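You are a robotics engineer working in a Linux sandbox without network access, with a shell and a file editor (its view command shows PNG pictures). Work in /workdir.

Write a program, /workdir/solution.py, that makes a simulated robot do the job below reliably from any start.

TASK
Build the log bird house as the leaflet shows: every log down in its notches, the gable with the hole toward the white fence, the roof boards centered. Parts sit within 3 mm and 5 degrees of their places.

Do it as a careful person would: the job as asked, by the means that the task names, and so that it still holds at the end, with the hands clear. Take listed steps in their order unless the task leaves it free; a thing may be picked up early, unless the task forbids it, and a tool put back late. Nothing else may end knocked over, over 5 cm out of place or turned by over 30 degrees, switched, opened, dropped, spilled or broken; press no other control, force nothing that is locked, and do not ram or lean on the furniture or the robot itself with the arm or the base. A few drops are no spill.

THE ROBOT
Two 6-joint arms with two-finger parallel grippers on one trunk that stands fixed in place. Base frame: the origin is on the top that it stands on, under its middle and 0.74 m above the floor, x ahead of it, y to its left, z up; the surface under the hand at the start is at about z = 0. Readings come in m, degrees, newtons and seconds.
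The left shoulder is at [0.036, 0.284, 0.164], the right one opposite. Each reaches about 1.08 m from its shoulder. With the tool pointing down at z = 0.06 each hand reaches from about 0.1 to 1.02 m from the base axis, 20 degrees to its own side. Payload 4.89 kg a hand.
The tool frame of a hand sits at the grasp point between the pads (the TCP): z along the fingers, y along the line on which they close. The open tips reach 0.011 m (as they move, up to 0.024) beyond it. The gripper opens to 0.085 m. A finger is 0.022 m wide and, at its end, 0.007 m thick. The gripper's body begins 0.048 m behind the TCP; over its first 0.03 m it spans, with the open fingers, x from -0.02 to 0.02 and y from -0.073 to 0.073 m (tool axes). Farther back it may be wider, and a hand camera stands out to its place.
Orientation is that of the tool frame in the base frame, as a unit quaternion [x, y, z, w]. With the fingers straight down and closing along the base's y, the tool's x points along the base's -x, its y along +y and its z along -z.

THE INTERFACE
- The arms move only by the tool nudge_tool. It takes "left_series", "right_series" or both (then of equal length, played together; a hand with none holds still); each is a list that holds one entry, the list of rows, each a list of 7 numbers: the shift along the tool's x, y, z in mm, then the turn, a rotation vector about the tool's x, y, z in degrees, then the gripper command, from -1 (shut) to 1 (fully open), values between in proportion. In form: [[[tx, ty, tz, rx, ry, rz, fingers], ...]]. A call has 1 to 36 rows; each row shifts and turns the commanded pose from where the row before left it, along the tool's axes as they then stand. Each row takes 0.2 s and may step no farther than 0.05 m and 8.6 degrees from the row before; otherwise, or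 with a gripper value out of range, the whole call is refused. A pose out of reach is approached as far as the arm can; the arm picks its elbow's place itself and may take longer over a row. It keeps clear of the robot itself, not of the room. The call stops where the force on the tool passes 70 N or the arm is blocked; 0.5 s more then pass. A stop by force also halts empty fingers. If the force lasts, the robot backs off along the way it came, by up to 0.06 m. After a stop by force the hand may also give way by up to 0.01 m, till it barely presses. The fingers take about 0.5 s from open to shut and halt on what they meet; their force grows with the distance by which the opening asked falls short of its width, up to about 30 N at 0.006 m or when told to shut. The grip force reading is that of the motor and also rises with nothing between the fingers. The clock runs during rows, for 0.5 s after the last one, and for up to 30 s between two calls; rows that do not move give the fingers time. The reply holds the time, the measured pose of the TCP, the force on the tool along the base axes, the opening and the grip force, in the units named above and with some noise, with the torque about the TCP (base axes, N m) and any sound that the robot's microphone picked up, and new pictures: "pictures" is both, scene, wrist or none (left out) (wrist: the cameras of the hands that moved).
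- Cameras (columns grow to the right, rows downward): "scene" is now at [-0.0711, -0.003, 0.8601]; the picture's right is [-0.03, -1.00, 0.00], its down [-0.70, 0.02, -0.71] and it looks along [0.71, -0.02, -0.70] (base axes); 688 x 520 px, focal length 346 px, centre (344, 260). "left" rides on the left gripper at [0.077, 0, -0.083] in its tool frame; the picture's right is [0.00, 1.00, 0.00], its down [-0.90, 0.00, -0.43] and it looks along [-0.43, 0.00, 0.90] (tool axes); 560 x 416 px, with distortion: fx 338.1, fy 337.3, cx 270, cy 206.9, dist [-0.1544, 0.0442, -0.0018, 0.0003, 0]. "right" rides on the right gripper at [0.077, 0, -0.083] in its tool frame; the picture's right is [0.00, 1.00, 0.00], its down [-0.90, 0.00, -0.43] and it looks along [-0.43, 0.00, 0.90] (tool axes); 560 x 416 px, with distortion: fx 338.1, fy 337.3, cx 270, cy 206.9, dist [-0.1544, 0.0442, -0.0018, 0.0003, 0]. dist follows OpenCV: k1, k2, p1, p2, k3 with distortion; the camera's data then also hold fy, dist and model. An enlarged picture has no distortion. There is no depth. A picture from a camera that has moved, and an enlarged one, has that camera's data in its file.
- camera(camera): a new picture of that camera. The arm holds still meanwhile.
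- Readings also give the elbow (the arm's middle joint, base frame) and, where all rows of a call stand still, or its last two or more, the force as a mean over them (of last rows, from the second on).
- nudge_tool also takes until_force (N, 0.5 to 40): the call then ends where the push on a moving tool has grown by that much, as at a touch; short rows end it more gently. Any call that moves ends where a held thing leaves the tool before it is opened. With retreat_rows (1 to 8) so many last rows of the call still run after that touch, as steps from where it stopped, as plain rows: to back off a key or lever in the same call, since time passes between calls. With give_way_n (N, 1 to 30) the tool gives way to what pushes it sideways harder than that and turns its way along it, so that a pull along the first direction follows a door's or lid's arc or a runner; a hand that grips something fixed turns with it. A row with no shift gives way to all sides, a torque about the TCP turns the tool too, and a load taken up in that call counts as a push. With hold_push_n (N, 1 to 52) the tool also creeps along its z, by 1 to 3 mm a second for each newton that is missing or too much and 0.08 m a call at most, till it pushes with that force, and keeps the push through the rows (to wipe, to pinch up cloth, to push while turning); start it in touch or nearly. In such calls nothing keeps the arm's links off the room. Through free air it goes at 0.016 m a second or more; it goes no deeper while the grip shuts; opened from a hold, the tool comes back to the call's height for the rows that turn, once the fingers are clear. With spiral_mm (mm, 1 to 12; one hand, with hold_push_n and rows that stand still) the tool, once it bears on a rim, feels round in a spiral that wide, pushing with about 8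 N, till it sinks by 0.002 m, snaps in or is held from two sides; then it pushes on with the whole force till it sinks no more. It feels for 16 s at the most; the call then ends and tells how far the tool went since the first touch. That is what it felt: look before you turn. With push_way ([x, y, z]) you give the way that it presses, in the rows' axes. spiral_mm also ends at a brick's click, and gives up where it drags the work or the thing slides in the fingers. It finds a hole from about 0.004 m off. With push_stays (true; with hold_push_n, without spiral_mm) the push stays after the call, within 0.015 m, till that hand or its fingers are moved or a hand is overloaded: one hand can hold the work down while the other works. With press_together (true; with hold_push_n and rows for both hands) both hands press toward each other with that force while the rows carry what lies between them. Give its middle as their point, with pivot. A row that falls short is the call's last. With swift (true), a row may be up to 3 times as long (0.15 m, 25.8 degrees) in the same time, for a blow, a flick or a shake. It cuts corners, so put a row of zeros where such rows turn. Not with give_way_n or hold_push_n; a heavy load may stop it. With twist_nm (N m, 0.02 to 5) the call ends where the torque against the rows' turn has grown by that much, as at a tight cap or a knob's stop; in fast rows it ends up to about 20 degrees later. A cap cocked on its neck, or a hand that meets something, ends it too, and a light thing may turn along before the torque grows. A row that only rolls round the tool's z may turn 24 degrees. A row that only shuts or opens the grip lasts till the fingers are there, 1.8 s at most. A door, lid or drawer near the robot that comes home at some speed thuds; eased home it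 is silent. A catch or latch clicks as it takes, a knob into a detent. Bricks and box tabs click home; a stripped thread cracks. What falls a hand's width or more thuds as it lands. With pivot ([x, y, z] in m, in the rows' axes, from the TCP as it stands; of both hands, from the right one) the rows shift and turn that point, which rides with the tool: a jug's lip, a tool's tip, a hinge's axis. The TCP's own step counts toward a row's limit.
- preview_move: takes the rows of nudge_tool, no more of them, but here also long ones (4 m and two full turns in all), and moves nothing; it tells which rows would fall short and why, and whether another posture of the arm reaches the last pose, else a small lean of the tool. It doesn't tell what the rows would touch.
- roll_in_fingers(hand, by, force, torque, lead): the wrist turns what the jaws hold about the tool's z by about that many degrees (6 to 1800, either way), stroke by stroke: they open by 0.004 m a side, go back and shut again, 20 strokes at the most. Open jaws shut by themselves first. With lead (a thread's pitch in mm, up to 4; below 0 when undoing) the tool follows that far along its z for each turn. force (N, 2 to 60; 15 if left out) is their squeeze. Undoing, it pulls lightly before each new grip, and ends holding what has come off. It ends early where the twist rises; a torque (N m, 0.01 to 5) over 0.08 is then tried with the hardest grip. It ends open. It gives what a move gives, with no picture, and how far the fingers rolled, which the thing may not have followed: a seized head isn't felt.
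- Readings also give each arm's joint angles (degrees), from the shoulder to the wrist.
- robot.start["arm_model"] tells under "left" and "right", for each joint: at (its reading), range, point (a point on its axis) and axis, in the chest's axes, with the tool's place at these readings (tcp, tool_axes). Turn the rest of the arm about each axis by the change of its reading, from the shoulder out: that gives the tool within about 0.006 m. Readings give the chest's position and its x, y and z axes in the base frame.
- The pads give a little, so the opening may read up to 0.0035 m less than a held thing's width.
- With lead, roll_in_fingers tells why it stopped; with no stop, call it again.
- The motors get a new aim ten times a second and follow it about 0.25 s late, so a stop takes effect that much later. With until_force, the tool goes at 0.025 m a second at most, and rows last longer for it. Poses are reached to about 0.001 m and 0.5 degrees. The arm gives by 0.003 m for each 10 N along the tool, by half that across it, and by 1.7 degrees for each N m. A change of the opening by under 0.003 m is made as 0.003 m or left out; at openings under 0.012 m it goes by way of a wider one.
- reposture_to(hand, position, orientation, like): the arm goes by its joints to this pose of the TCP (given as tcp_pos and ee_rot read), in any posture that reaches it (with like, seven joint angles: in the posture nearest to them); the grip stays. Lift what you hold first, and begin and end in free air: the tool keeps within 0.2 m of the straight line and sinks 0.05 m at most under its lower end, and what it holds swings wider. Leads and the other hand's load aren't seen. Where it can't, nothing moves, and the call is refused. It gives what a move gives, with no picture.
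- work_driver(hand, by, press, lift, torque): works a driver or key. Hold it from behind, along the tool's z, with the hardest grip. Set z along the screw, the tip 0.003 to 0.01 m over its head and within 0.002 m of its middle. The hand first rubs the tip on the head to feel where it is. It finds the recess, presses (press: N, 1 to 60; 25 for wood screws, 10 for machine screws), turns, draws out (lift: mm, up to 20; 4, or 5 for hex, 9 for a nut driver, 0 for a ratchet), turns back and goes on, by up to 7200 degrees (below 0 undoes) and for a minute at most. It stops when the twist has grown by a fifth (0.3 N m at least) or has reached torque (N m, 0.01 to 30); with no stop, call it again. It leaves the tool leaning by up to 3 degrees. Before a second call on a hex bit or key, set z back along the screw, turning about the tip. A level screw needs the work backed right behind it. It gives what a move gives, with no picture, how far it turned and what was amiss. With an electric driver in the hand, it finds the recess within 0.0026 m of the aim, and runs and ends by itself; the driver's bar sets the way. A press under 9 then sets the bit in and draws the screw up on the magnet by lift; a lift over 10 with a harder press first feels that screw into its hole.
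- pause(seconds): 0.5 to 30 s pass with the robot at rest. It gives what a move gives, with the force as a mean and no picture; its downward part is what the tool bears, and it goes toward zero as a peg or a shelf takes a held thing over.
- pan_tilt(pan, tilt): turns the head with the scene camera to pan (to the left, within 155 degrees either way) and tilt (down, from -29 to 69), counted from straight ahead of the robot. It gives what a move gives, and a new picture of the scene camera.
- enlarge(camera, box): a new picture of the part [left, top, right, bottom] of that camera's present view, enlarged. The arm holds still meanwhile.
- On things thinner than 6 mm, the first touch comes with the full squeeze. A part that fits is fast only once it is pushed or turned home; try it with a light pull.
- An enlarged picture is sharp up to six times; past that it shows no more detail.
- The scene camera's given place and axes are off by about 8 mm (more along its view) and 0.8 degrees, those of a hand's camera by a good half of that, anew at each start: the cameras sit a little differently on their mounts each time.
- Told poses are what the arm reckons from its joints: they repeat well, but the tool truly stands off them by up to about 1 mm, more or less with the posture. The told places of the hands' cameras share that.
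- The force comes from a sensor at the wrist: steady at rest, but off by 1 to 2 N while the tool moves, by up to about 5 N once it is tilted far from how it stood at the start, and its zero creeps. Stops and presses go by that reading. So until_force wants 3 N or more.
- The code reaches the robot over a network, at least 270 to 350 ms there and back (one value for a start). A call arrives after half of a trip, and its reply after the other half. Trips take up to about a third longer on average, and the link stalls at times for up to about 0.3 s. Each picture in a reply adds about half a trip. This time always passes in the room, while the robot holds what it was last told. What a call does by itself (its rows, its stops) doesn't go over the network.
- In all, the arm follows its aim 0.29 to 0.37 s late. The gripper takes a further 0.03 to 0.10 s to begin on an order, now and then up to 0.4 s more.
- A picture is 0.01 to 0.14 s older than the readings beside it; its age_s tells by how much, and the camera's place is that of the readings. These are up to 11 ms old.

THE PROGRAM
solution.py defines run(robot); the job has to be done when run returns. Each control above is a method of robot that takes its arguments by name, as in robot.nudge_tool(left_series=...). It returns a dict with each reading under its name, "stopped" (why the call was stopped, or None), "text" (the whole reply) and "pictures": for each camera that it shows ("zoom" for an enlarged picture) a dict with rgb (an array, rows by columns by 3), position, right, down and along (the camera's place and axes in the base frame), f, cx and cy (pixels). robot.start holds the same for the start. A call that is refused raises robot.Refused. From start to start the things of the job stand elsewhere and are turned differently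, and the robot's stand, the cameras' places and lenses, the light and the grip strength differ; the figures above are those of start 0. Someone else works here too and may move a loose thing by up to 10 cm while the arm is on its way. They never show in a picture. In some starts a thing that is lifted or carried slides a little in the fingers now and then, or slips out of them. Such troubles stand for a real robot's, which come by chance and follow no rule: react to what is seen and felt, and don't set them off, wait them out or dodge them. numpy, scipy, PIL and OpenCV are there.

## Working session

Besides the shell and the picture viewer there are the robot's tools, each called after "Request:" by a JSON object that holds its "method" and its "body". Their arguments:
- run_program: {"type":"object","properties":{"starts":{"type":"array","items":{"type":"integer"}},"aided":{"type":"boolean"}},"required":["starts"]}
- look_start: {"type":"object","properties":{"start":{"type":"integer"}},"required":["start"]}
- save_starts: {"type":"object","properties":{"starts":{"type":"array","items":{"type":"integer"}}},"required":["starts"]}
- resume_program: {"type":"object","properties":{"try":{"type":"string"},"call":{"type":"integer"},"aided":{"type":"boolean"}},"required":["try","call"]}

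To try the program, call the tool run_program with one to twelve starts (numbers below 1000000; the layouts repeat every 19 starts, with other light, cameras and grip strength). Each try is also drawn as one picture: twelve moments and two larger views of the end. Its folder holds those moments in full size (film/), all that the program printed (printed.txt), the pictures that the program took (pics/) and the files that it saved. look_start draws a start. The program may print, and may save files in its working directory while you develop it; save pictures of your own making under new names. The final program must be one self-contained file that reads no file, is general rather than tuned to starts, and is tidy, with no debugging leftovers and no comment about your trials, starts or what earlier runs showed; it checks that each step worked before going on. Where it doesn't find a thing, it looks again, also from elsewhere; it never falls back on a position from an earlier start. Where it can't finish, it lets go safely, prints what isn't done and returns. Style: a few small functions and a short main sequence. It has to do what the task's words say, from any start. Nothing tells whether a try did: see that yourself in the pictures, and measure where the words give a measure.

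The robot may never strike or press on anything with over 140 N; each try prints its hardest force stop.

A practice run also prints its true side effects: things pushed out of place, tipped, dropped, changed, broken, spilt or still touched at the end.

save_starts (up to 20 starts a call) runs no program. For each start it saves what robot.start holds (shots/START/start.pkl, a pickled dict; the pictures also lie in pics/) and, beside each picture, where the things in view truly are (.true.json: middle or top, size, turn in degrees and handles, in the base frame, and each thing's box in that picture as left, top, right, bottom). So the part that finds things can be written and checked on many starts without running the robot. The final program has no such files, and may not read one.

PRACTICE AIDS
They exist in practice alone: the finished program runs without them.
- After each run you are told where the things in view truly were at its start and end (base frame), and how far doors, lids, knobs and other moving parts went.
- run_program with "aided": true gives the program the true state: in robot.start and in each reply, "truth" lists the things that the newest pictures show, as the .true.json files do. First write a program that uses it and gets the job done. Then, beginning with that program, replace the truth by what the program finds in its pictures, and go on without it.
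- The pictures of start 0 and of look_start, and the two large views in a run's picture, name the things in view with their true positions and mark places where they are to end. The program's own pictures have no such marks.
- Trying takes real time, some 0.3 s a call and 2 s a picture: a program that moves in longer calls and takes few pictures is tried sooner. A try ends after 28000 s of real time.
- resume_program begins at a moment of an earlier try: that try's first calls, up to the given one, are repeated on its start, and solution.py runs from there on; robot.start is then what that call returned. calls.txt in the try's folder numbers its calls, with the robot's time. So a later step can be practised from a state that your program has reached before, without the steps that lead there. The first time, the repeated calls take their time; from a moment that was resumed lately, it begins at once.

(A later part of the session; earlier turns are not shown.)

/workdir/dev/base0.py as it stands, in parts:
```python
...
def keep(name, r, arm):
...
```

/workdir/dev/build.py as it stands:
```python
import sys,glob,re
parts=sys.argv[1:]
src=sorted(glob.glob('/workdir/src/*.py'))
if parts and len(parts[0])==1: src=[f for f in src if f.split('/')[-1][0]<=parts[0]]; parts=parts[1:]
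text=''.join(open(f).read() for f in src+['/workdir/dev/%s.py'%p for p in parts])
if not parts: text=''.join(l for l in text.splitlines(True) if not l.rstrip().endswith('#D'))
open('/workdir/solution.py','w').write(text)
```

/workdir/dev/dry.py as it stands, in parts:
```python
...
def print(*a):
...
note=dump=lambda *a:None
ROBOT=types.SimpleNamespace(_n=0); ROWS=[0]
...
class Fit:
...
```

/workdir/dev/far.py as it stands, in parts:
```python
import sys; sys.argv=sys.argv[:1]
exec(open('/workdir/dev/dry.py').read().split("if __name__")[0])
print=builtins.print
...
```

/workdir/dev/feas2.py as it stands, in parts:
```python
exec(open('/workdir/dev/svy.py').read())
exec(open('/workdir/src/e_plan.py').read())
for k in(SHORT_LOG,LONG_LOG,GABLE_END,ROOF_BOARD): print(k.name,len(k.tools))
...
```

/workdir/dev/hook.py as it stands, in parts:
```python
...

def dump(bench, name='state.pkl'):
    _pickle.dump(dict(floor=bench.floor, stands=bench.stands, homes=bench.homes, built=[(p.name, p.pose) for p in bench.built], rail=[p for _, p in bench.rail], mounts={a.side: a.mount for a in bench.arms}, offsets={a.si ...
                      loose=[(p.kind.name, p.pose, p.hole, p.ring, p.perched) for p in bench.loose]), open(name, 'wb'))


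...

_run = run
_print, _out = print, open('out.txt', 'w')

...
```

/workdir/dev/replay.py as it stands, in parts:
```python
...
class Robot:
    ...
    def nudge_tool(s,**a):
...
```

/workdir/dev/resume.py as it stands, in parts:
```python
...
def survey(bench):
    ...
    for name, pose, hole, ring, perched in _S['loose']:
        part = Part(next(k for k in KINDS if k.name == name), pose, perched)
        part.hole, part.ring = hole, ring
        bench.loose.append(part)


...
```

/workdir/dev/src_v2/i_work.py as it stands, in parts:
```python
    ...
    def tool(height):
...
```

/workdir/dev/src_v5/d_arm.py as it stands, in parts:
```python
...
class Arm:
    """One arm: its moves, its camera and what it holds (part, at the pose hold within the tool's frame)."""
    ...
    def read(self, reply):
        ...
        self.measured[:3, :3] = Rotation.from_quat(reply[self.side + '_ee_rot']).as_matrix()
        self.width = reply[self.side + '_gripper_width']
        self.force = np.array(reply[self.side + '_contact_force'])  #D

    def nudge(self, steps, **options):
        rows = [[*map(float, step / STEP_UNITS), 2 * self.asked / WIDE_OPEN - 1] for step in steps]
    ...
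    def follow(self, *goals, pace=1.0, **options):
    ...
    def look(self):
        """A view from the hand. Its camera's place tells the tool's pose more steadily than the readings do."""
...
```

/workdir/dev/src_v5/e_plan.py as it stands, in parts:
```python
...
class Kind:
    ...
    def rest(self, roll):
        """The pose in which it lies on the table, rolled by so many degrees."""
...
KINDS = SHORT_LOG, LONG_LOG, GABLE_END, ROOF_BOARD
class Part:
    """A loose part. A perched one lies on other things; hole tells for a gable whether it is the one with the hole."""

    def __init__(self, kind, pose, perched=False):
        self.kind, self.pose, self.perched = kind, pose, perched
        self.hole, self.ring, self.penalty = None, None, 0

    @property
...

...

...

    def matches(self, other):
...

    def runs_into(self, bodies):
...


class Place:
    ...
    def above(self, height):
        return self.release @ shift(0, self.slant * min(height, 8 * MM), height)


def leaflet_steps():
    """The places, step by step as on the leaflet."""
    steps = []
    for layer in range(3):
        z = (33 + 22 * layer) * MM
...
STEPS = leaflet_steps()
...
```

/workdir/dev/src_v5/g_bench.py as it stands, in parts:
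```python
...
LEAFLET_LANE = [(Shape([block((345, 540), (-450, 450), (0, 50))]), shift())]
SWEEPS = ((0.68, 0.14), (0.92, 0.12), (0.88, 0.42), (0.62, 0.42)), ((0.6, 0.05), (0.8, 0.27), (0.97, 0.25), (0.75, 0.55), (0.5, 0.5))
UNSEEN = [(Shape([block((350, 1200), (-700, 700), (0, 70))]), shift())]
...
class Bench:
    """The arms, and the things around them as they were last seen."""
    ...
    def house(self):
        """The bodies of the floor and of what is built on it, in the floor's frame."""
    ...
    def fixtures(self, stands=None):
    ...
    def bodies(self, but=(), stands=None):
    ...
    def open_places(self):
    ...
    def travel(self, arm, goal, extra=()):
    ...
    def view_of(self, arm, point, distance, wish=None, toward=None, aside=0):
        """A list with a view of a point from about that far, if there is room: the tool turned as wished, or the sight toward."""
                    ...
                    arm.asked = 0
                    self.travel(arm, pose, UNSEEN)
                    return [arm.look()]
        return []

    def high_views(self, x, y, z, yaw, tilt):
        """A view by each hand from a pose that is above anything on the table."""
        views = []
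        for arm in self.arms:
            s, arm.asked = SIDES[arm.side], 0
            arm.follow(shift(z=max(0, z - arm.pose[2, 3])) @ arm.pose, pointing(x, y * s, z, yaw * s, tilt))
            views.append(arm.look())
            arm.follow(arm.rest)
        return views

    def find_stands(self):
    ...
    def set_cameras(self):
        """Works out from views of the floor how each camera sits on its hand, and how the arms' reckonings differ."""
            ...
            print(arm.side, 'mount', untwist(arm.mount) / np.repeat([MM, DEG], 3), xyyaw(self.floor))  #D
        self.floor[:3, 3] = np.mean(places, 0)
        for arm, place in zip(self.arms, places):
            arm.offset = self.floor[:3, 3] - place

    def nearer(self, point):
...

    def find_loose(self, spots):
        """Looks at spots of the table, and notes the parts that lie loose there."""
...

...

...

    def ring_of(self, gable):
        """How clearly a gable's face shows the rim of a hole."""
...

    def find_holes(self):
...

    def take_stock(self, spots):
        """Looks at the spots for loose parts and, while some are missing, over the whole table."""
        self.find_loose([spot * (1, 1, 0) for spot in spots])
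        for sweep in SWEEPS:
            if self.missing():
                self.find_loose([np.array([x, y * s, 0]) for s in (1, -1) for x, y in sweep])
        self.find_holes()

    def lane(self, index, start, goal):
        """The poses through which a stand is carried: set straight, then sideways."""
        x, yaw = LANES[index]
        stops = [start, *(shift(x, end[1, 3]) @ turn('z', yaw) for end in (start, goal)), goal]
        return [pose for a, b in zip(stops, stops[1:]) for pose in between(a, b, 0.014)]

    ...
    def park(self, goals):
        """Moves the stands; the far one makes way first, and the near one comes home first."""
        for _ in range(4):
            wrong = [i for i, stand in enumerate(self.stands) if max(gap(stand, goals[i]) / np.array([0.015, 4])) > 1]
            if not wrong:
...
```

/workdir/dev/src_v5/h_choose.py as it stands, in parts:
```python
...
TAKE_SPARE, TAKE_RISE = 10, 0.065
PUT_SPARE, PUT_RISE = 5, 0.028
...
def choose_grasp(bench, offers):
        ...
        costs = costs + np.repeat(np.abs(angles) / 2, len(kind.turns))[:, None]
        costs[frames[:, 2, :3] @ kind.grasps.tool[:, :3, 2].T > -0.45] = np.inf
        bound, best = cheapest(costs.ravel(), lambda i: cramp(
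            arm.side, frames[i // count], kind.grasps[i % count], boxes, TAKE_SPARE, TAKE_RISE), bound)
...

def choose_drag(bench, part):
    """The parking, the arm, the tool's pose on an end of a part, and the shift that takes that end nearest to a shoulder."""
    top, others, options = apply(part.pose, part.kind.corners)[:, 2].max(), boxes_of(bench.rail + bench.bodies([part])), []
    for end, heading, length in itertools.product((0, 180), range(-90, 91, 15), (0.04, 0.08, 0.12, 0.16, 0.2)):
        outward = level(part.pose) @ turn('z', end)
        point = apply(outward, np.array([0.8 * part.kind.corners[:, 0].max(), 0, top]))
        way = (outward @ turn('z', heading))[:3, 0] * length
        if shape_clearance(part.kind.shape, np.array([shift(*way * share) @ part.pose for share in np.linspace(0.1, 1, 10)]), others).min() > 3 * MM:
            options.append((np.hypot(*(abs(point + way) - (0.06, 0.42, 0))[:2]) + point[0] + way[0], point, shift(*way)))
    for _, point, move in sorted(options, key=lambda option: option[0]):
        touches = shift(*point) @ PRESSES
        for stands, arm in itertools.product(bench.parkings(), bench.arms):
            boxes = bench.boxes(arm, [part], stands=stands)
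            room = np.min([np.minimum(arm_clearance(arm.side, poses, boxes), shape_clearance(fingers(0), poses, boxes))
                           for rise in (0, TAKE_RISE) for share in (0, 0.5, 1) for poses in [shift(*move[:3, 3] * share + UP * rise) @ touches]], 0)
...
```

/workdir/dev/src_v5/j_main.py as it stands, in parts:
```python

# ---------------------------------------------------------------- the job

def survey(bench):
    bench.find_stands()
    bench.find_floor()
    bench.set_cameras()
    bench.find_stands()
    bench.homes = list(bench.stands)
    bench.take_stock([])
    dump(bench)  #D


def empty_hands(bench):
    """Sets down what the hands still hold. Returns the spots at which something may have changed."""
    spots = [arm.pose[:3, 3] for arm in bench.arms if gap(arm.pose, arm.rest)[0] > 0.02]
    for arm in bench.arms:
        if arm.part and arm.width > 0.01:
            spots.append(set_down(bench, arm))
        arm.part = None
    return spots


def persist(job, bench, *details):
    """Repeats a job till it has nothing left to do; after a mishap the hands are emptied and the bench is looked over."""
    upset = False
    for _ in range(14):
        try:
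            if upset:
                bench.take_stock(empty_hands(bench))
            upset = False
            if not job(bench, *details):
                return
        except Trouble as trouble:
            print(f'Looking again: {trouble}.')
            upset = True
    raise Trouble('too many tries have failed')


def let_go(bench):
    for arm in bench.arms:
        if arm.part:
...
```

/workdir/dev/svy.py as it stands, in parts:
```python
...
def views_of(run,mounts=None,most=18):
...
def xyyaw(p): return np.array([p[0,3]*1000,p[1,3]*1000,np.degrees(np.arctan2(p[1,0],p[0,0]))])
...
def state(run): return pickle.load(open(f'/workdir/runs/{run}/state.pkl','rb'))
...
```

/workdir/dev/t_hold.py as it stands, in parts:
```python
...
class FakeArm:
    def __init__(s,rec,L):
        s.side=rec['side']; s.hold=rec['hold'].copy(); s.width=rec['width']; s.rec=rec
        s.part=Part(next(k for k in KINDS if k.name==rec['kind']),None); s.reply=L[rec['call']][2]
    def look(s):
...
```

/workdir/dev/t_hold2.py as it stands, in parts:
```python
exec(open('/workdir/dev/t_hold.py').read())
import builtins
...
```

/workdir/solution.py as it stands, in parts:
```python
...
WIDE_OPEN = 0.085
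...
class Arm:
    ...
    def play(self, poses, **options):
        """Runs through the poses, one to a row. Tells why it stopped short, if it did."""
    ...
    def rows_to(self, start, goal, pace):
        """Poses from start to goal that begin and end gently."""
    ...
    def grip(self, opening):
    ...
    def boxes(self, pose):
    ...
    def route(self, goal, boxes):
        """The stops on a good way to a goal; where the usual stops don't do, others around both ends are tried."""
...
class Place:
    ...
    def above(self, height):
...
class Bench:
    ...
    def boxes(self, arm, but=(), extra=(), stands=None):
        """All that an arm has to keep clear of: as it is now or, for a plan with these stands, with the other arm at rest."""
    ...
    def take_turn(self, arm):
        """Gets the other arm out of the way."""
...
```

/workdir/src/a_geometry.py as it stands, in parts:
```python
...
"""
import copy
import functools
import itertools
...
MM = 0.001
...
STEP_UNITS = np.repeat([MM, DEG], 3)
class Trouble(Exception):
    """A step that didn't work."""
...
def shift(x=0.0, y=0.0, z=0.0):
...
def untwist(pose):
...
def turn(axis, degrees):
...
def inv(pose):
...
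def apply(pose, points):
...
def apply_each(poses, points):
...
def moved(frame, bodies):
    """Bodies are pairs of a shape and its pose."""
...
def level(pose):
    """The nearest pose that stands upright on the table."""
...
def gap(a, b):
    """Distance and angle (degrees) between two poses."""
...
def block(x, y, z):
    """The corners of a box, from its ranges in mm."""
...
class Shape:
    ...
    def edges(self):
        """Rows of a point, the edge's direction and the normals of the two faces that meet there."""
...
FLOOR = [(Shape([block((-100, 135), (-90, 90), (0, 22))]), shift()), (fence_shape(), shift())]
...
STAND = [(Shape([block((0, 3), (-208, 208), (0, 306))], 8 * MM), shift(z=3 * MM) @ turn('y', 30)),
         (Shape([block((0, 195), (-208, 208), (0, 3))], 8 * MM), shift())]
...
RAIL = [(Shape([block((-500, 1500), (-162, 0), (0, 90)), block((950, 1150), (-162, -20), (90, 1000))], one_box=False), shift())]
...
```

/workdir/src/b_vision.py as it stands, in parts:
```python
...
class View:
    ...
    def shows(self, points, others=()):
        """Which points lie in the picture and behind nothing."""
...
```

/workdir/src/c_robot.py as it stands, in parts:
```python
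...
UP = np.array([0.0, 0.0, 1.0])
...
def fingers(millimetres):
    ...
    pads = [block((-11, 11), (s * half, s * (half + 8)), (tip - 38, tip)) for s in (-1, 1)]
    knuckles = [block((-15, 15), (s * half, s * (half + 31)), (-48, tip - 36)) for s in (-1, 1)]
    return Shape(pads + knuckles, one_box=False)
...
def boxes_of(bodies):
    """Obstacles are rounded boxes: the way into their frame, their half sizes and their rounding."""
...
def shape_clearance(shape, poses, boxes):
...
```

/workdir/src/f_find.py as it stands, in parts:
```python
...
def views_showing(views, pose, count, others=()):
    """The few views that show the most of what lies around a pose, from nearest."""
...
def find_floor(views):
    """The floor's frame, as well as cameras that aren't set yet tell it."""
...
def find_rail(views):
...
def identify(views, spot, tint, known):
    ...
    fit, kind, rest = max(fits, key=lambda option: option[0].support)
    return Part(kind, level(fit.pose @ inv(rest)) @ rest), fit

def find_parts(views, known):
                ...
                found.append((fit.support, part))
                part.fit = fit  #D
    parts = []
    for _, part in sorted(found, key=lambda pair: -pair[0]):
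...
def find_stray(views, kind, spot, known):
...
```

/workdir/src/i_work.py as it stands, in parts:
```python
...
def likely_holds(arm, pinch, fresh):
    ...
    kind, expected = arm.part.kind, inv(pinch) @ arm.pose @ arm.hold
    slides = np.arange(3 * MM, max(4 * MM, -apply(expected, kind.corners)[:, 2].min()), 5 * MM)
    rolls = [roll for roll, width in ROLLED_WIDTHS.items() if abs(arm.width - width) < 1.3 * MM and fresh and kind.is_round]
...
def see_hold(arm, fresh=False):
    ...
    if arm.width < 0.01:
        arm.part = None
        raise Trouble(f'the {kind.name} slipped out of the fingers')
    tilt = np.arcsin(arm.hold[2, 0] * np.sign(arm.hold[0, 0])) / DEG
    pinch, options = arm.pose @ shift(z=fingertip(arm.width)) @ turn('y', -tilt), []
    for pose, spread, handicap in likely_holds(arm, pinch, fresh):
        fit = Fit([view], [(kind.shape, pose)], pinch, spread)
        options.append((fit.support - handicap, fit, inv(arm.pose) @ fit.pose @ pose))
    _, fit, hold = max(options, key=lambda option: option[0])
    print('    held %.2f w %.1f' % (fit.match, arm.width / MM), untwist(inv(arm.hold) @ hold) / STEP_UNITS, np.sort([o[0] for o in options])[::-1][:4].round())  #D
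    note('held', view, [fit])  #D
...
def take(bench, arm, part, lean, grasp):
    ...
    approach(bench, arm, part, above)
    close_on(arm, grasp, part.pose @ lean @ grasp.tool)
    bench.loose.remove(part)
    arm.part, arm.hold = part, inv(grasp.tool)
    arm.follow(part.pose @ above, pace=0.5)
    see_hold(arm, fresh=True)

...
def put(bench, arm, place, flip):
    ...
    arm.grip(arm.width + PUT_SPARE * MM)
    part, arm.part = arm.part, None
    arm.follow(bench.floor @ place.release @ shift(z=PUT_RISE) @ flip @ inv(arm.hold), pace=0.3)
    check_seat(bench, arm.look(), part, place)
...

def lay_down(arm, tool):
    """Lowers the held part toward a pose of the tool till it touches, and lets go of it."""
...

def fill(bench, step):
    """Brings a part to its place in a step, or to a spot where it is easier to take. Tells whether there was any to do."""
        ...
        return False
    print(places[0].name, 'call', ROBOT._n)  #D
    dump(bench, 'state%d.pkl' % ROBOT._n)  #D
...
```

```bash
cd /workdir; cat > dev/ed.py <<'EOF'
def sub(path, old, new):
    p='/workdir/src/'+path; s=open(p).read(); assert s.count(old)==1,(path,old,s.count(old)); open(p,'w').write(s.replace(old,new))
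def between(path,a,b,new):
    p='/workdir/src/'+path; s=open(p).read(); i=s.index(a); j=s.index(b,i) if b else len(s); open(p,'w').write(s[:i]+new+s[j:])
EOF
python3 - <<'EOF'
exec(open('/workdir/dev/ed.py').read())
# --- parts
sub('e_plan.py','''    """A loose part. A perched one lies on other things; hole tells for a gable whether it is the one with the hole."""

    def __init__(self, kind, pose, perched=False):
        self.kind, self.pose, self.perched = kind, pose, perched
        self.hole, self.ring, self.penalty = None, None, 0
''','''    """A loose part. A perched one may lie on other things; hole tells for a gable whether it is the one with the hole."""

    def __init__(self, kind, pose, match, perched=False):
        self.kind, self.pose, self.match, self.perched = kind, pose, match, perched
        self.hole, self.ring, self.penalty, self.tried = None, None, 0, []
''')
sub('e_plan.py','''        return self.release @ shift(0, self.slant * min(height, 8 * MM), height)
''','''        return self.release @ shift(0, self.slant * min(height, 8 * MM), height)

    def holds(self, pose):
        """Whether a part at a pose on the floor sits in this place."""
        spines = apply_each(pose @ self.kind.turns, self.kind.spine)
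        return np.linalg.norm(spines - apply(self.pose, self.kind.spine), axis=2).max(1).min() < 3 * MM
''')
sub('f_find.py','Part(kind, level(fit.pose @ inv(rest)) @ rest), fit','Part(kind, level(fit.pose @ inv(rest)) @ rest, fit.match), fit')
sub('f_find.py','                part.fit = fit  #D\n','')
sub('c_robot.py',"block((-15, 15), (s * half, s * (half + 31)), (-48, tip - 36))","block((-17, 17), (s * half, s * (half + 33)), (-48, tip - 34))")

# --- bench
sub('g_bench.py','''                    self.travel(arm, pose, UNSEEN)
                    return [arm.look()]
        return []
''','''                    self.travel(arm, pose, UNSEEN)
                    view = arm.look()
                    view.screens += [(arm.part.kind.shape.crate, arm.pose @ arm.hold)] if arm.part else []
                    return [view]
        return []

    def view_from_above(self, spot, distance):
        return self.view_of(self.nearer(spot), spot, distance, toward=-UP)

    def views_around(self, spot):
        ways = np.array([(-0.2, -0.35, -1), (0.4, 0, -1), (-0.2, 0.35, -1)])
        return [view for way in ways for view in self.view_of(self.nearer(spot - 0.3 * way), spot, 0.33, toward=way)]
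''')
sub('g_bench.py','''        self.floor[:3, 3] = np.mean(places, 0)
        for arm, place in zip(self.arms, places):
            arm.offset = self.floor[:3, 3] - place
''','''        if np.linalg.norm(places[0] - places[1]) > 6 * MM:
            raise Trouble('the two hands see the floor in different places')
        self.floor[:3, 3] = np.mean(places, 0)
        for arm, place in zip(self.arms, places):
            arm.offset = arm.offset + self.floor[:3, 3] - place

    def find_house(self):
        """Looks where the house stands now, as someone may have moved it. Returns the views."""
        views, fits = self.views_around(apply(self.floor, UP * 0.05)), []
        for x, y in itertools.product((0, -0.035, 0.035, -0.07, 0.07, -0.105, 0.105), repeat=2):
            fits.append(Fit(views, self.house(), level(self.floor) @ shift(x, y), (20, 20, 0.7, 0.15, 0.15, 5)))
            if fits[-1].match > 0.6:
                break
        fit = max(fits, key=lambda fit: fit.support)
        print('house again', len(views), len(fits), '%.2f' % fit.match, xyyaw(fit.pose))  #D
        if fit.match < 0.4:
            raise Trouble('the house is not found')
        self.floor = level(fit.pose)
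        return views

    def check_seat(self, views, place):
        """Counts a place as filled if the views show its part in it, and tells whether they do."""
        self.built = [other for other in self.built if other is not place]
        near, far = (Fit(views, [(place.kind.shape, shift())], self.floor @ place.pose, spread, self.bodies())
                     for spread in ((1.2, 1.2, 0.4, 0.3, 0.2, 0.7), (8, 8, 8, 3, 6, 3)))
        fit = far if far.support > near.support + 8 * len(views) else near
        print('    seated %.2f' % fit.match, untwist(inv(self.floor @ place.pose) @ fit.pose) / STEP_UNITS, '%.0f %.0f' % (near.support, far.support))  #D
        note('seated', views[0], [fit])  #D
        if fit.match > 0.4 and place.holds(inv(self.floor) @ fit.pose):
            self.built.append(place)
        return place in self.built
''')
between('g_bench.py','    def find_loose(','    def ring_of(','''    def find_loose(self, views, sure):
        """Notes the parts that lie on the table in the views; new ones have to match surely."""
        if not self.rail:
            rail = find_rail(views)
            self.rail = moved(shift(0, rail.pose[1, 3]), RAIL) if rail.match > 0.4 else []
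            print('rail', xyyaw(rail.pose), rail.match)  #D
        known, first = self.fixtures() + self.rail + [part.body for part in self.loose if part.perched], len(views)

        def shown(part):
            return any(view.shows(part.spine + UP * 0.02, known).all() for view in views)

        def familiar(part):
            return any(old.matches(part) for old in self.loose)

        found = find_parts(views, known)
        for part in found:
            if not shown(part) and not familiar(part):
                views = views + self.view_from_above(part.pose[:3, 3], 0.35)
        found = find_parts(views, known) if len(views) > first else found
        print('loose', len(views), ' | '.join('%s %s %.2f%s' % (p.kind.name[0], xyyaw(p.pose).round(), p.match, '*' * (not familiar(p))) for p in found if shown(p)))  #D
        found = [part for part in found if shown(part) and (part.match > sure or familiar(part))]
        for part, old in itertools.product(found, self.loose):
            if old.matches(part):
                part.ring, part.penalty, part.tried = old.ring, old.penalty, old.tried
        self.loose = found + [old for old in self.loose if old.perched or not (shown(old) or old.runs_into([part.body for part in found]))]

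    def search(self, spot):
        """Notes what lies around a spot: on the table, on other things, or fallen right into its place."""
        views = self.views_around(spot * (1, 1, 0) + UP * 0.03)
        self.find_loose(views, 0.7)
        for kind in self.missing():
            keep('stray', views, kind, spot, self)  #D
            fit = find_stray(views, kind, spot, self.bodies() + self.rail)
            print('stray', kind.name, spot, len(views), *([] if fit is None else ['%.2f' % fit.match, untwist(fit.pose) / STEP_UNITS]))  #D
            [note('stray', view, [fit]) for view in views if fit]  #D
            if fit and fit.match > 0.55:
                filled = [place for place in self.open_places() if place.kind is kind and place.holds(inv(self.floor) @ fit.pose)]
                self.built += filled
                self.loose += [] if filled else [Part(kind, fit.pose, fit.match, perched=True)]

''')
between('g_bench.py','    def take_stock(','    def lane(','''    def take_stock(self, spots):
        """Searches the spots for loose parts and, while some are missing, the whole table: from above, then closely."""
        for spot in spots:
            self.search(spot)
        for sweep in SWEEPS:
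            if self.missing():
                self.find_loose([view for spot in sweep for view in self.view_from_above(spot, 0.45)], 0.45)
        for spot in [self.floor[:3, 3], *SWEEPS[0]]:
            if self.missing():
                self.search(spot)
        self.find_holes()

''')
between('g_bench.py','SWEEPS = ','UNSEEN','''SWEEPS = [np.array([(x, y * side, 0) for side in (1, -1) for x, y in spots]) for spots in (
    ((0.68, 0.14), (0.92, 0.12), (0.88, 0.42), (0.62, 0.42)), ((0.6, 0.05), (0.8, 0.27), (0.97, 0.25), (0.75, 0.55), (0.5, 0.5)))]
''')

# --- choosing
sub('h_choose.py','''        costs[frames[:, 2, :3] @ kind.grasps.tool[:, :3, 2].T > -0.45] = np.inf
''','''        tools = frames[:, None] @ kind.grasps.tool
        for missed in part.tried:
            costs += 8 * (np.linalg.norm((tools - missed)[..., :3, 2:] * (0.08, 1), axis=(2, 3)) < 0.018)
        costs[tools[..., 2, 2] > -0.45] = np.inf
''')
between('h_choose.py','def choose_drag(','    for _, point, move in sorted','''def choose_drag(bench, part):
    """The parking, the arm, the tool's pose on an end of a part, and the shift that takes it into reach and clear of the rest."""
    shape, corners, options = part.kind.shape, part.kind.corners, []
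    others = boxes_of(bench.rail + bench.bodies([part], bench.stands + bench.homes) + LEAFLET_LANE)
    for end, heading, length in itertools.product((1, -1), range(-90, 91, 15), (0.04, 0.08, 0.12, 0.16, 0.2)):
        point = apply(part.pose, np.array([0.8 * end * corners[:, 0].max(), 0, (corners[:, 2].max() + corners[:, 2].min()) / 2]))
        around = apply(part.pose, shape.edges[:, 0])
        point[2] = around[np.linalg.norm((around - point)[:, :2], axis=1) < 0.032, 2].max()
        way = (level(part.pose) @ turn('z', heading))[:3, 0] * end * length
        rooms = shape_clearance(shape, np.array([shift(*way * share) @ part.pose for share in np.linspace(0, 1, 11)]), others)
        if rooms.min() > min(3 * MM, rooms[0] - MM) and rooms[-1] > 3 * MM:
            far = np.hypot(*(abs(point + way) - (0.06, 0.42, 0))[:2]) + point[0] + way[0]
            options.append((max(far, 1.55) + 0.2 * length - 4 * min(rooms[-1], 0.025), point, shift(*way)))
''')

# --- work
sub('i_work.py','''    close_on(arm, grasp, part.pose @ lean @ grasp.tool)
    bench.loose.remove(part)
    arm.part, arm.hold = part, inv(grasp.tool)
    arm.follow(part.pose @ above, pace=0.5)
''','''    part.tried.append(part.pose @ lean @ grasp.tool)
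    close_on(arm, grasp, part.tried[-1])
    bench.loose.remove(part)
    arm.part, arm.hold = part, inv(grasp.tool)
    arm.follow(shift(z=TAKE_RISE) @ arm.pose if part.perched else part.pose @ above, pace=0.5)
''')
sub('i_work.py',"slides = np.arange(3 * MM, max(4 * MM,","slides = np.arange((-7 if fresh else 3) * MM, max(4 * MM,")
between('i_work.py','    part, arm.part = arm.part, None\n    arm.follow(bench.floor @ place.release','def lay_down(','''    arm.part = None
    arm.follow(bench.floor @ place.release @ shift(z=PUT_RISE) @ flip @ inv(arm.hold), pace=0.3)
    view = arm.look()
    see_house(bench, view, [(place.kind.shape, bench.floor @ place.pose)])
    if not bench.check_seat([view], place):
        raise Trouble(f'the {place.name} does not sit in its place')


''')
between('i_work.py','def fill(','    print(places[0].name','''def review(bench, views):
    """Checks that the gables or the roof boards that were put on last still sit in their places."""
    topmost = [place for place in bench.built if place.kind is bench.built[-1].kind and not place.kind.is_round]
    shifted = [place.name for place in topmost if not bench.check_seat(views, place)]
    if shifted:
        raise Trouble(f'the {shifted[0]} has left its place')


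def fill(bench):
    """Brings a part to its place in the leaflet's next step, or to where it is easier to take. Tells whether there was one."""
    places = next(filter(None, ([place for place in step if place not in bench.built] for step in STEPS)), None)
    if not places:
        review(bench, bench.find_house())
        return False
''')
open('/workdir/src/j_main.py','w').write('''

# ---------------------------------------------------------------- the job

def survey(bench):
    bench.find_stands()
    bench.find_floor()
    bench.set_cameras()
    bench.find_stands()
    bench.homes = list(bench.stands)
    bench.take_stock([])
    dump(bench)  #D


def empty_hands(bench):
    """Sets down what the hands still hold, and returns the spots."""
    return [set_down(bench, arm) for arm in bench.arms if arm.part]


def recover(bench):
    """Looks the house and the table over after a mishap."""
    spots = [arm.pose[:3, 3] for arm in bench.arms if gap(arm.pose, arm.rest)[0] > 0.02 and not arm.part]
    views = bench.find_house()
    bench.take_stock(spots + empty_hands(bench))
    review(bench, views)


def clear_hands(bench):
    for arm in bench.arms:
        bench.travel(arm, arm.rest)


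def persist(bench, job, remedy):
    """Repeats a job while it has something left to do and the house keeps growing; a mishap calls for the remedy."""
    upset, tries = False, collections.Counter()
    while tries[len(bench.built)] < 12:
        tries[len(bench.built)] += 1
        try:
            if upset:
                remedy(bench)
            upset = False
            if not job(bench):
                return
        except Trouble as trouble:
            print(f'Looking again: {trouble}.')
            upset = True
    raise Trouble('too many tries have failed')


def build(bench):
    persist(bench, survey, clear_hands)
    persist(bench, clear_way, recover)
    persist(bench, fill, recover)


def let_go(bench):
    for arm in bench.arms:
        if arm.part:
            lay_down(arm, shift(z=-arm.pose[2, 3]) @ arm.pose)


def put_stands_back(bench):
    bench.park(bench.homes)


def run(robot):
    bench = Bench(robot)
    for stage in (build, empty_hands, let_go, put_stands_back, clear_hands):
        try:
            stage(bench)
        except (Trouble, robot.Refused) as trouble:
            print(f'Stopped: {trouble}.')
    missing = [place.name for place in bench.open_places()]
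    print('Not done: ' + ', '.join(missing) + '.' if missing else 'The bird house is built.')
''')
sub('a_geometry.py','import copy\n','import collections\nimport copy\n')
sub('g_bench.py',"wrong = [i for i, stand in enumerate(self.stands) if max(gap(stand, goals[i]) / np.array([0.015, 4])) > 1]","wrong = [i for i, goal in enumerate(goals) if max(gap(self.stands[i], goal) / np.array([0.015, 4])) > 1]")
sub('d_arm.py',"""        self.width = reply[self.side + '_gripper_width']
""","""        self.width = reply[self.side + '_gripper_width']
        if self.width < 0.01:
            self.part = None
""")
EOF
grep -n "arm.part\|giver.part\|taker.part" src/i_work.py | head -40; cat dev/dry.py
```

```text
27:    kind, expected = arm.part.kind, inv(pinch) @ arm.pose @ arm.hold
39:    view, kind = arm.look(), arm.part.kind
41:        arm.part = None
83:    arm.part, arm.hold = part, inv(grasp.tool)
108:    taker, kind = bench.other(giver), giver.part.kind
120:    taker.part, taker.hold, giver.part = giver.part, inv(grasp.tool), None
162:    arm.part = None
174:    arm.part = None
# kinematic dry run of the planner: python3 dev/dry.py [-v] layouts...
import sys; sys.path.insert(0,'/workdir/dev')
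from lib import *
import json, types, builtins
exec(source('j'))
exec('def xyyaw'+open('/workdir/dev/hook.py').read().split('def xyyaw')[1].split('_notes')[0])
def truth(n): return json.load(open(f'/workdir/shots/{n%19}/pics/000_scene.true.json'))['things']
def floor_of(n):
    fl=truth(n)[0]; return shift(*fl['centre'][:2])@turn('z',fl['yaw']-90)@shift(-0.0175)
CB={0:.031,1:.04,2:.03,3:.03,4:-.02,5:.027,6:.03,7:.045,8:.097,9:-.017,10:-.09,11:-.08}
LF={0:(563,58,-171.5),1:(554,-58,176),2:(572,69,174),3:(554,-60,180),4:(554,-45,174),5:(566,-62,176),6:(539,68,177),7:(541,113,180),8:(557,42,-175),9:(563,-14,-177),10:(563,-120,-178),11:(555,-40,-177)}
BOARDS=pickle.load(open('/workdir/dev/boards.pkl','rb'))
V='-v' in sys.argv; LOG=[]
def print(*a):
    t=' '.join(map(str,a)); LOG.append(t)
    if V and not t.startswith(('    ','stand opt')): builtins.print(t)
note=dump=lambda *a:None
ROBOT=types.SimpleNamespace(_n=0); ROWS=[0]
def play(self,poses,**o):
    if len(poses): self.pose=self.measured=poses[-1]
    ROWS[0]+=len(poses)+5; self.force=0
    if self.asked>0: self.width=self.asked
    elif not self.part and not getattr(self,'got',0): self.width=0
Arm.play=play
def grip(self,opening):
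    self.asked=opening; self.got=opening==0; self.width=opening or 0.003
Arm.grip=grip
Arm.look=lambda self: None
class Fit:
    def __init__(s,views,bodies,guess,*a): s.pose=guess; s.match=1; s.support=10
stands_out=lambda *a: True
def close_on(arm,grasp,tool):
    arm.follow(tool); arm.asked=0; arm.width=grasp.width*MM; arm.got=1
see_hold=lambda arm,fresh=False: None
see_house=lambda *a: None
def check_seat(bench,view,part,place): bench.built.append(place)
def find_stands(self):
    for arm in self.arms: self.travel(arm,arm.rest)
Bench.find_stands=find_stands
_set_down=set_down
def set_down(bench,arm):
    part=arm.part; keep=[]
    global choose_spot
    cs=choose_spot
    def wrap(*a): keep.append(cs(*a)); return keep[0]
    choose_spot=wrap
    try: r=_set_down(bench,arm)
    finally: choose_spot=cs
    part.pose=keep[0]; part.penalty=0; bench.loose.append(part); return r
_drag=drag
def drag(bench,part):
    global choose_drag
    cd=choose_drag; keep=[]
    def wrap(*a): keep.append(cd(*a)); return keep[0]
    choose_drag=wrap
    try: _drag(bench,part)
    finally: choose_drag=cd
    part.pose=keep[0][3]@part.pose
Bench.take_stock=lambda self,spots: None
def make(n):
    st=pickle.load(open(f'/workdir/shots/{n}/start.pkl','rb'))
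    b=Bench(types.SimpleNamespace(start=st)); b.floor=floor_of(n)
    lf=LF.get(n,(555,0,180)); b.stands=[shift(.066,CB.get(n,0.03)),shift(lf[0]*MM,lf[1]*MM)@turn('z',lf[2])]; b.homes=list(b.stands)
    b.rail=moved(shift(0,-0.62),RAIL)
    for t in truth(n)[1:]:
        k=SHORT_LOG if 'short' in t['name'] else LONG_LOG if 'long' in t['name'] else GABLE_END
        p=Part(k,shift(*t['centre'][:2])@turn('z',t['yaw'])@k.rests[0]); b.loose.append(p)
        if k is GABLE_END: p.hole='entrance' in t['name']
    for x,y,yaw in BOARDS[n]:
        g=[shift((x+dx)*MM,(y+dy)*MM)@turn('z',yaw+da)@ROOF_BOARD.rests[0] for dx in (0,-10,10,-20,20) for dy in (0,-6,6,-12,12) for da in (0,-3,3)][:1 if x>1000 else None]
        c=shape_clearance(BOARD,np.array(g),boxes_of(b.bodies()))
        b.loose.append(Part(ROOF_BOARD,g[np.argmax(c.clip(None,0.018))]))
    for a in b.arms: a.pose=a.measured=a.rest
    return b
if __name__=='__main__':
  for n in [int(a) for a in sys.argv[1:] if a!='-v']:
    b=make(n); LOG.clear(); ROWS[0]=0; t0=time.time(); end='ok'
    try:
        persist(clear_way,b)
        for step in STEPS: persist(fill,b,step)
        empty_hands(b); put_stands_back(b); clear_hands(b)
    except Trouble as e: end='FAIL '+str(e)
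    costs=[float(l.split()[1]) for l in LOG if l.startswith('  cost')]
    builtins.print(n,end,'built',len(b.built),'carries',sum(l.startswith('stand opt') for l in LOG),'setdowns',sum('set down' in l for l in LOG),'handovers',sum('hand over' in l for l in LOG),
      'drags',sum(l.startswith('  drag') for l in LOG),'leans',sum(l.startswith('  take') and not l.endswith('lean 0') for l in LOG),'rows %ds'%(ROWS[0]*.2),'cpu %ds'%(time.time()-t0),'near',[l.split()[1][0]+l.split()[-1] for l in LOG if l.startswith('  near') and float(l.split()[-1])>2],'costs',np.round(costs).astype(int),set(l for l in LOG if l.startswith('Looking')),flush=True)
```

```bash
cd /workdir; python3 - <<'EOF'
exec(open('/workdir/dev/ed.py').read())
sub('i_work.py','''    view, kind = arm.look(), arm.part.kind
    if arm.width < 0.01:
        arm.part = None
        raise Trouble(f'the {kind.name} slipped out of the fingers')
''','''    view = arm.look()
    if not arm.part:
        raise Trouble(f'the part slipped out of the {arm.side} hand')
    kind = arm.part.kind
''')
p='/workdir/dev/dry.py'; s=open(p).read()
s=s.replace("def check_seat(bench,view,part,place): bench.built.append(place)\n","def check_seat(bench,views,place):\n    if place not in bench.built: bench.built.append(place)\n    return True\nBench.check_seat=check_seat\nBench.find_house=lambda self: [v for v in self.views_around(apply(self.floor, UP * 0.05))]\nArm.look=lambda self: types.SimpleNamespace(screens=[])\n")
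s=s.replace("@k.rests[0]); b.loose","@k.rests[0],1); b.loose").replace("c.clip(None,0.018))]))","c.clip(None,0.018))],1))")
s=s.replace("persist(clear_way,b)\n        for step in STEPS: persist(fill,b,step)","persist(b,clear_way,recover); persist(b,fill,recover)")
s=s.replace("part.penalty=0; bench","part.penalty=0; part.tried=[]; bench")
open(p,'w').write(s)
p='/workdir/dev/hook.py'; s=open(p).read()
s=s.replace("_run = run\n",'''_look = Arm.look


def _tagged(self):
    view = _look(self)
    view.tag = (ROBOT._n, self.side, self.mount, self.offset, self.width)
    return view


Arm.look = _tagged


def keep(name, views, kind, spot, bench):
    dump(bench, '%s%d_%s.pkl' % (name, ROBOT._n, kind.name.split()[0]), views=[v.tag for v in views], kind=kind.name, spot=spot)


_run = run
''')
s=s.replace("def dump(bench, name='state.pkl'):\n    _pickle.dump(dict(","def dump(bench, name='state.pkl', **more):\n    _pickle.dump(dict(**more, ")
open(p,'w').write(s)
p='/workdir/dev/resume.py'; s=open(p).read()
s=s.replace("pose, perched)\n        part.hole","pose, 1, perched)\n        part.hole")
open(p,'w').write(s)
p='/workdir/dev/t_hold.py'; s=open(p).read()
s=s.replace("rec['kind']),None)","rec['kind']),None,1) if s.width>0.01 else None")
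open(p,'w').write(s)
EOF
cat > /tmp/t.py <<'EOF'
exec(open('/workdir/dev/svy.py').read())
run='018_start33'; S=state(run)
V=views_of(run,S['mounts'],most=26)[-8:]
print([v.call for v in V])
parts=[Part(next(k for k in KINDS if k.name==n),p,1) for n,p,*_ in S['loose']]
fix=[b for s in S['stands'] for b in moved(s,STAND)]+moved(S['floor'],FLOOR)+[(RAIL[0][0],p) for p in S['rail']]
for kind in KINDS[::1]:
    p=[p for p in parts if p.kind is kind][0]
    known=fix+[q.body for q in parts if q is not p]
    vs=views_showing(V,p.pose,3,known); t=time.time()
    print(kind.name,untwist(p.pose)/STEP_UNITS,len(vs))
    f=find_stray(vs,kind,p.pose[:3,3]+(0.04,0.03,0),known); print(f.match,untwist(f.pose)/STEP_UNITS,time.time()-t)
EOF
python3 /tmp/t.py 2>&1 | cut -c1-200 & cat dev/dryall.sh; python3 dev/dry.py 3 0 | cut -c1-330; wait
```

```text
#!/bin/bash
export OMP_NUM_THREADS=1
python3 dev/dry.py 0 2 4 6 8 10 12 14 16 18 > v/dry_a.txt 2>&1 &
python3 dev/dry.py 1 3 5 7 9 11 13 15 17 > v/dry_b.txt 2>&1
wait; sort -n v/dry_a.txt v/dry_b.txt
3 ok built 19 carries 10 setdowns 0 handovers 0 drags 2 leans 0 rows 715s cpu 20s near ['rinf'] costs [2 5 0 2 0 0 1 5 0 1 0 1 0 2 0 0 7 5 0] set()
0 ok built 19 carries 10 setdowns 0 handovers 0 drags 0 leans 0 rows 699s cpu 17s near ['l5.8', 'l16.9'] costs [2 4 4 6 0 0 0 0 0 1 0 0 0 5 5 2 7 0 5] set()
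[46, 48, 50, 52, 55, 57, 59, 61]
short log [661.9   -9.3   10.8    0.     0.    87.93] 3
      guess 0.67 [661.9 -11.3  10.8   0.    0.   88. ]
      guess 0.58 [661.9   8.7  10.8   0.    0.   88. ]
      guess 0.58 [661.9 -31.3  10.8   0.    0.   88. ]
      guess 0.51 [661.9  -35.3   23.49  -7.68   7.95  87.76]
      guess 0.49 [661.9  -35.3   23.49   7.33  -8.14  83.77]
      guess 0.49 [665.9  28.7  10.8   0.    0.   84. ]
      guess 0.47 [661.9  -51.3   22.07  -3.84   3.98  87.94]
      guess 0.43 [665.9  -35.3   25.35   0.     0.    84.  ]
      guess 0.42 [657.9 -51.3  10.8   0.    0.   80. ]
      guess 0.42 [653.9 -31.3  10.8   0.    0.   76. ]
      guess 0.42 [657.9 -11.3  10.8   0.    0.   76. ]
      guess 0.41 [657.9  -47.3   23.49   6.98  -8.32  79.78]
      fits [(191, 0.87), (124, 0.73), (142, 0.8), (136, 0.79), (68, 0.64), (53, 0.59), (103, 0.73), (139, 0.79), (104, 0.75), (-51, 0.39), (-16, 0.47), (3, 0.51)]
0.8662185681362947 [662.    -9.38  14.23  -2.36  -2.13  87.95] 9.778348922729492
long log [ 897.34 -109.74   10.8     0.      0.     -0.84] 3
      guess 0.62 [ 897.34 -111.74   10.8     0.      0.      0.  ]
      guess 0.56 [ 881.34 -107.74   10.8     0.      0.      0.  ]
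      guess 0.55 [ 917.34 -111.74   10.8     0.      0.      0.  ]
      guess 0.50 [ 861.34 -111.74   10.8     0.      0.      0.  ]
      guess 0.48 [ 937.34 -111.74   10.8     0.      0.    176.  ]
      guess 0.39 [893.34 -99.74  10.8    0.     0.     4.  ]
      guess 0.37 [ 949.34 -107.74   10.8     0.      0.      0.  ]
      guess 0.34 [877.34   8.26  95.13 -43.64  29.44 105.37]
      guess 0.33 [905.34 -99.74  10.8    0.     0.   176.  ]
      guess 0.31 [865.34   4.26  92.47 -34.74  29.15  95.46]
      guess 0.29 [877.34  12.26  97.07 -53.45  28.42 114.63]
      guess 0.29 [789.34   8.26  77.4  -34.39  15.31 128.33]
      fits [(205, 0.85), (146, 0.75), (137, 0.74), (93, 0.66), (93, 0.67), (-43, 0.43), (94, 0.67), (-86, 0.24), (-38, 0.44), (-87, 0.26), (-90, 0.22), (-79, 0.22)]
0.8492396887467832 [ 898.06 -109.91   11.32    3.51   -0.23   -0.8 ] 10.677497148513794
gable [773.   348.8    0.    -0.    -0.   -91.06] 2
      guess 0.61 [773.  350.8  -0.    0.    0.   88. ]
      guess 0.47 [756.33 351.52  10.    70.22  67.81  67.81]
      guess 0.46 [773.  362.8  -0.    0.    0.   92. ]
      guess 0.44 [773.  334.8  -0.    0.    0.   88. ]
      guess 0.39 [781.67 350.08  10.   -70.22 -67.81  67.81]
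      guess 0.38 [773.  350.8  -0.    0.    0.  100. ]
      guess 0.38 [760.33 363.52  10.    70.22  67.81  67.81]
      guess 0.37 [756.33 314.08  10.    68.32  70.75  70.75]
      guess 0.37 [756.33 338.08  10.    68.32  70.75  70.75]
      guess 0.35 [753.09 335.97   8.09  46.5   33.79  66.31]
      guess 0.35 [773.  334.8  -0.    0.    0.   76. ]
      guess 0.35 [769.  318.8  -0.    0.    0.   88. ]
      fits [(152, 0.91), (-43, 0.39), (151, 0.9), (151, 0.9), (-46, 0.38), (-44, 0.38), (-48, 0.37), (-87, 0.25), (-39, 0.4), (-87, 0.27), (-78, 0.28), (-48, 0.36)]
0.906544745366841 [772.79 349.25   1.42   0.28  -0.54  89.19] 15.832620859146118
roof board [921.76 331.9    4.5    0.     0.     7.3 ] 3
      guess 0.68 [921.76 333.9    4.5    0.     0.     8.  ]
      guess 0.58 [909.76 329.9    4.5    0.     0.     8.  ]
      guess 0.58 [933.76 333.9    4.5    0.     0.     8.  ]
      guess 0.56 [945.76 333.9    4.5    0.     0.     8.  ]
      guess 0.53 [897.76 325.9    4.5    0.     0.     8.  ]
      guess 0.51 [885.76 325.9    4.5    0.     0.     8.  ]
      guess 0.48 [957.76 337.9    4.5    0.     0.     8.  ]
      guess 0.45 [969.76 337.9    4.5    0.     0.     8.  ]
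      guess 0.37 [873.76 325.9   27.64  -1.57  14.95  11.93]
      guess 0.36 [921.76 333.9    4.5    0.     0.   176.  ]
      guess 0.36 [921.76 329.9    4.5    0.     0.    20.  ]
      guess 0.34 [945.76 333.9    4.5    0.     0.   176.  ]
      fits [(212, 0.95), (212, 0.95), (214, 0.95), (127, 0.75), (115, 0.78), (111, 0.78), (128, 0.75), (55, 0.6), (29, 0.57), (10, 0.52), (-42, 0.41), (12, 0.52)]
0.9485635459423065 [921.01 332.15   5.7   -0.55   0.28   7.32] 6.324102878570557
```

```bash
cd /workdir; cat > dev/drops.py <<'EOF'


# dev only: lets go of parts on the way to their places, to practise the recovery
_put, _dropped, _chance = put, collections.Counter(), []


def put(bench, arm, place, flip):
    if not _chance:
        _chance.append(np.random.default_rng(int(abs(bench.homes[1][1, 3]) * 1e6)))
    rng = _chance[0]
    if _dropped[place] >= 1 or rng.random() > (0.3 if arm.part.kind.is_round else 0.6):
        return _put(bench, arm, place, flip)
    _dropped[place] += 1
    bench.take_turn(arm)
    stops = [arm.pose] + arm.route(bench.floor @ place.above(PUT_RISE) @ flip @ inv(arm.hold), bench.boxes(arm))
    rows = [pose for a, b in zip(stops, stops[1:]) for pose in arm.rows_to(a, b, 1)]
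    k = int(rng.uniform(0.3, 1.0) * len(rows))
    if k > 30:
        arm.play(rows[:k - 20])
        rows, k = rows[k - 20:], 20
    chain = [arm.pose] + (rows + rows[-1:] * 2)[:k + 2]
    opening = 2 * (arm.width + 0.012) / WIDE_OPEN - 1
    series = [[*map(float, untwist(inv(a) @ b) / STEP_UNITS), -1.0 if i < k else opening] for i, (a, b) in enumerate(zip(chain, chain[1:]))]
    print('  DROP', arm.part.kind.name, 'row', k, 'of', len(rows), (chain[k] @ arm.hold)[:3, 3] / MM, 'call', ROBOT._n)
    arm.read(arm.robot.nudge_tool(**{arm.side + '_series': [series]}, pictures='none'))
    arm.pose, arm.part = arm.measured, None
    arm.grip(0)
    raise Trouble('test drop')
EOF
python3 dev/build.py j hook drops; python3 -c "
import ast;ast.parse(open('/workdir/solution.py').read())"; python3 -m pyflakes solution.py 2>&1 | head; bash dev/dryall.sh | cut -c1-210
```

```text
python3.13: No module named pyflakes
0 ok built 19 carries 10 setdowns 0 handovers 0 drags 0 leans 0 rows 699s cpu 16s near ['l5.8', 'l16.9'] costs [2 4 4 6 0 0 0 0 0 1 0 0 0 5 5 2 7 0 5] set()
1 ok built 19 carries 4 setdowns 0 handovers 0 drags 0 leans 0 rows 548s cpu 12s near ['l20.2', 'l7.5'] costs [ 3  7  0  2  0  2  0  1  0  2  0  1  0  3  1  2 12  4  8] set()
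2 ok built 19 carries 8 setdowns 0 handovers 0 drags 0 leans 0 rows 639s cpu 12s near ['l13.8', 'l23.8'] costs [ 3  5  0  6  0  2  0  3  0  2  0  3  0  2  1  2 10  0  6] set()
3 ok built 19 carries 10 setdowns 0 handovers 0 drags 2 leans 0 rows 715s cpu 14s near ['rinf'] costs [2 5 0 2 0 0 1 5 0 1 0 1 0 2 0 0 7 5 0] set()
4 ok built 19 carries 8 setdowns 1 handovers 0 drags 0 leans 1 rows 649s cpu 13s near ['l12.6', 'rinf', 'l12.6'] costs [0 2 5 0 0 0 0 0 0 7 0 0 0 1 0 0 5 0 3] set()
5 ok built 19 carries 8 setdowns 0 handovers 0 drags 0 leans 0 rows 661s cpu 13s near ['l3.5', 'l6.4'] costs [2 5 5 8 0 1 0 0 0 1 0 0 0 3 0 4 8 0 5] set()
6 ok built 19 carries 6 setdowns 0 handovers 0 drags 0 leans 0 rows 597s cpu 14s near ['l10.8'] costs [ 1  3  5  0  0  0  0  0  0  0  0  0  0  1  5  0 10  0  4] set()
7 ok built 19 carries 8 setdowns 0 handovers 0 drags 0 leans 0 rows 642s cpu 15s near [] costs [0 3 3 5 0 5 0 0 0 0 0 0 0 2 0 2 5 5 1] set()
8 ok built 19 carries 8 setdowns 0 handovers 0 drags 0 leans 1 rows 677s cpu 14s near ['s2.3', 'l11.8', 'r3.5'] costs [ 0  5 12  3  0  1  0  5  0  2  0  1  0  2  0  6  1  0  1] set()
9 ok built 19 carries 8 setdowns 0 handovers 0 drags 0 leans 0 rows 639s cpu 12s near ['l7.7', 'l4.0'] costs [ 5  6  0  2  0  1  0  0  0  2  0  0  1  0  0  1 13  5  7] set()
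10 ok built 19 carries 6 setdowns 0 handovers 0 drags 0 leans 0 rows 595s cpu 18s near ['s4.3'] costs [1 5 0 0 0 0 0 0 0 0 0 0 0 0 2 1 6 0 2] set()
11 ok built 19 carries 8 setdowns 1 handovers 0 drags 2 leans 1 rows 682s cpu 14s near ['s3.4', 'rinf'] costs [ 0  5  0  0  0  0  0  0  0  1  0  5  0  1  8  1 15  0  5  0] set()
12 ok built 19 carries 8 setdowns 0 handovers 0 drags 0 leans 0 rows 639s cpu 15s near ['l5.8'] costs [ 0  4 12  0  0  5  0  0  0  0  0  0  0  2  0  1  6  1  1] set()
13 ok built 19 carries 6 setdowns 0 handovers 0 drags 0 leans 0 rows 596s cpu 13s near ['l6.1', 'r3.5'] costs [1 4 1 5 0 0 0 0 0 0 0 0 1 4 0 2 1 4 7] set()
14 ok built 19 carries 14 setdowns 0 handovers 0 drags 0 leans 1 rows 784s cpu 16s near ['s3.2', 'l9.5', 'l20.8', 'l6.2'] costs [ 2  4  5  5  0  0 22  0  0  1  0  0  0  5 10  5  6  0  5] set()
15 ok built 19 carries 14 setdowns 0 handovers 0 drags 0 leans 0 rows 769s cpu 12s near ['l8.4', 'l10.9'] costs [5 6 0 5 0 6 0 1 0 1 0 2 0 8 6 4 7 5 3] set()
16 ok built 19 carries 8 setdowns 0 handovers 0 drags 0 leans 0 rows 640s cpu 14s near ['s3.2', 'l3.0'] costs [0 5 5 0 0 0 0 0 0 0 0 0 0 5 0 0 1 0 2] set()
17 ok built 19 carries 12 setdowns 0 handovers 0 drags 0 leans 0 rows 731s cpu 13s near ['l6.9', 'l7.7'] costs [2 4 5 6 0 1 0 0 0 1 0 0 0 5 5 0 7 5 1] set()
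18 ok built 19 carries 16 setdowns 2 handovers 0 drags 0 leans 0 rows 867s cpu 15s near ['l11.9', 'l12.8'] costs [ 5  2  0  5  0 14  2  6  4  0 14  8  6  4  0  8  7  2 14  0 10] set()
```

```bash
cd /workdir; cat > dev/names.py <<'EOF'
# undefined and unused names in solution.py
import ast,builtins,symtable,re
src=open('/workdir/solution.py').read(); top=symtable.symtable(src,'s','exec')
defined={s.get_name() for s in top.get_symbols() if s.is_assigned() or s.is_imported() or s.is_namespace()}|set(dir(builtins))
def walk(t):
    for s in t.get_symbols():
        if s.is_global() and s.is_referenced() and s.get_name() not in defined: print('undefined',s.get_name(),'in',t.get_name())
        if t.get_type()=='function' and s.is_local() and not s.is_referenced() and s.get_name() not in('_','self','.0') and not any(s.get_name() in c.get_identifiers() for c in t.get_children()): print('unused local',s.get_name(),'in',t.get_name())
    for c in t.get_children(): walk(c)
walk(top)
words=re.findall(r'\w+',src)
for n in ast.walk(ast.parse(src)):
    names=[n.name] if isinstance(n,(ast.FunctionDef,ast.ClassDef)) else [n.id] if isinstance(n,ast.Name) and n.id.isupper() else [n.attr] if isinstance(n,ast.Attribute) and isinstance(n.ctx,ast.Store) else []
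    for name in names:
        if words.count(name)<2 and not name.startswith('__'): print('unused',name)
EOF
python3 dev/names.py; cp -r src dev/src_v6
```

```text
unused local frame in moved
unused local most in faces
unused local s in gable_shape
unused local bodies in __init__
unused local others in __init__
unused local floor in misses
unused local half in fingers
unused local tip in fingers
unused local half in finger_screen
unused local tip in finger_screen
unused local below in links
unused local pace in follow
unused local b in way_through
unused local x in __init__
unused local offsets in log_kind
unused local z in leaflet_steps
unused local others in views_showing
unused local points in views_showing
unused local frame in genexpr
unused local x in find_stand
unused local yaw in find_stand
unused local views in find_rail
unused local step in genexpr
unused local face in ring_contrast
unused local around in ring_contrast
unused local r in ring_contrast
unused local down in new_edges
unused local across in new_edges
unused local robot in __init__
unused local but in bodies
unused local spot in views_around
unused local views in find_stands
unused local middle in set_cameras
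unused local sure in find_loose
unused local farthest in parkings
unused local lift in carry_stand
unused local later in choose_part
unused local boxes in choose_drag
unused local part in any_grasp
unused local parking in any_grasp
unused local rest in choose_spot
unused local place in choose_spot
unused local views in review
undefined ROBOT in fill
undefined ROBOT in _tagged
undefined ROBOT in keep
undefined ROBOT in run
unused local opening in put
undefined ROBOT in put
```

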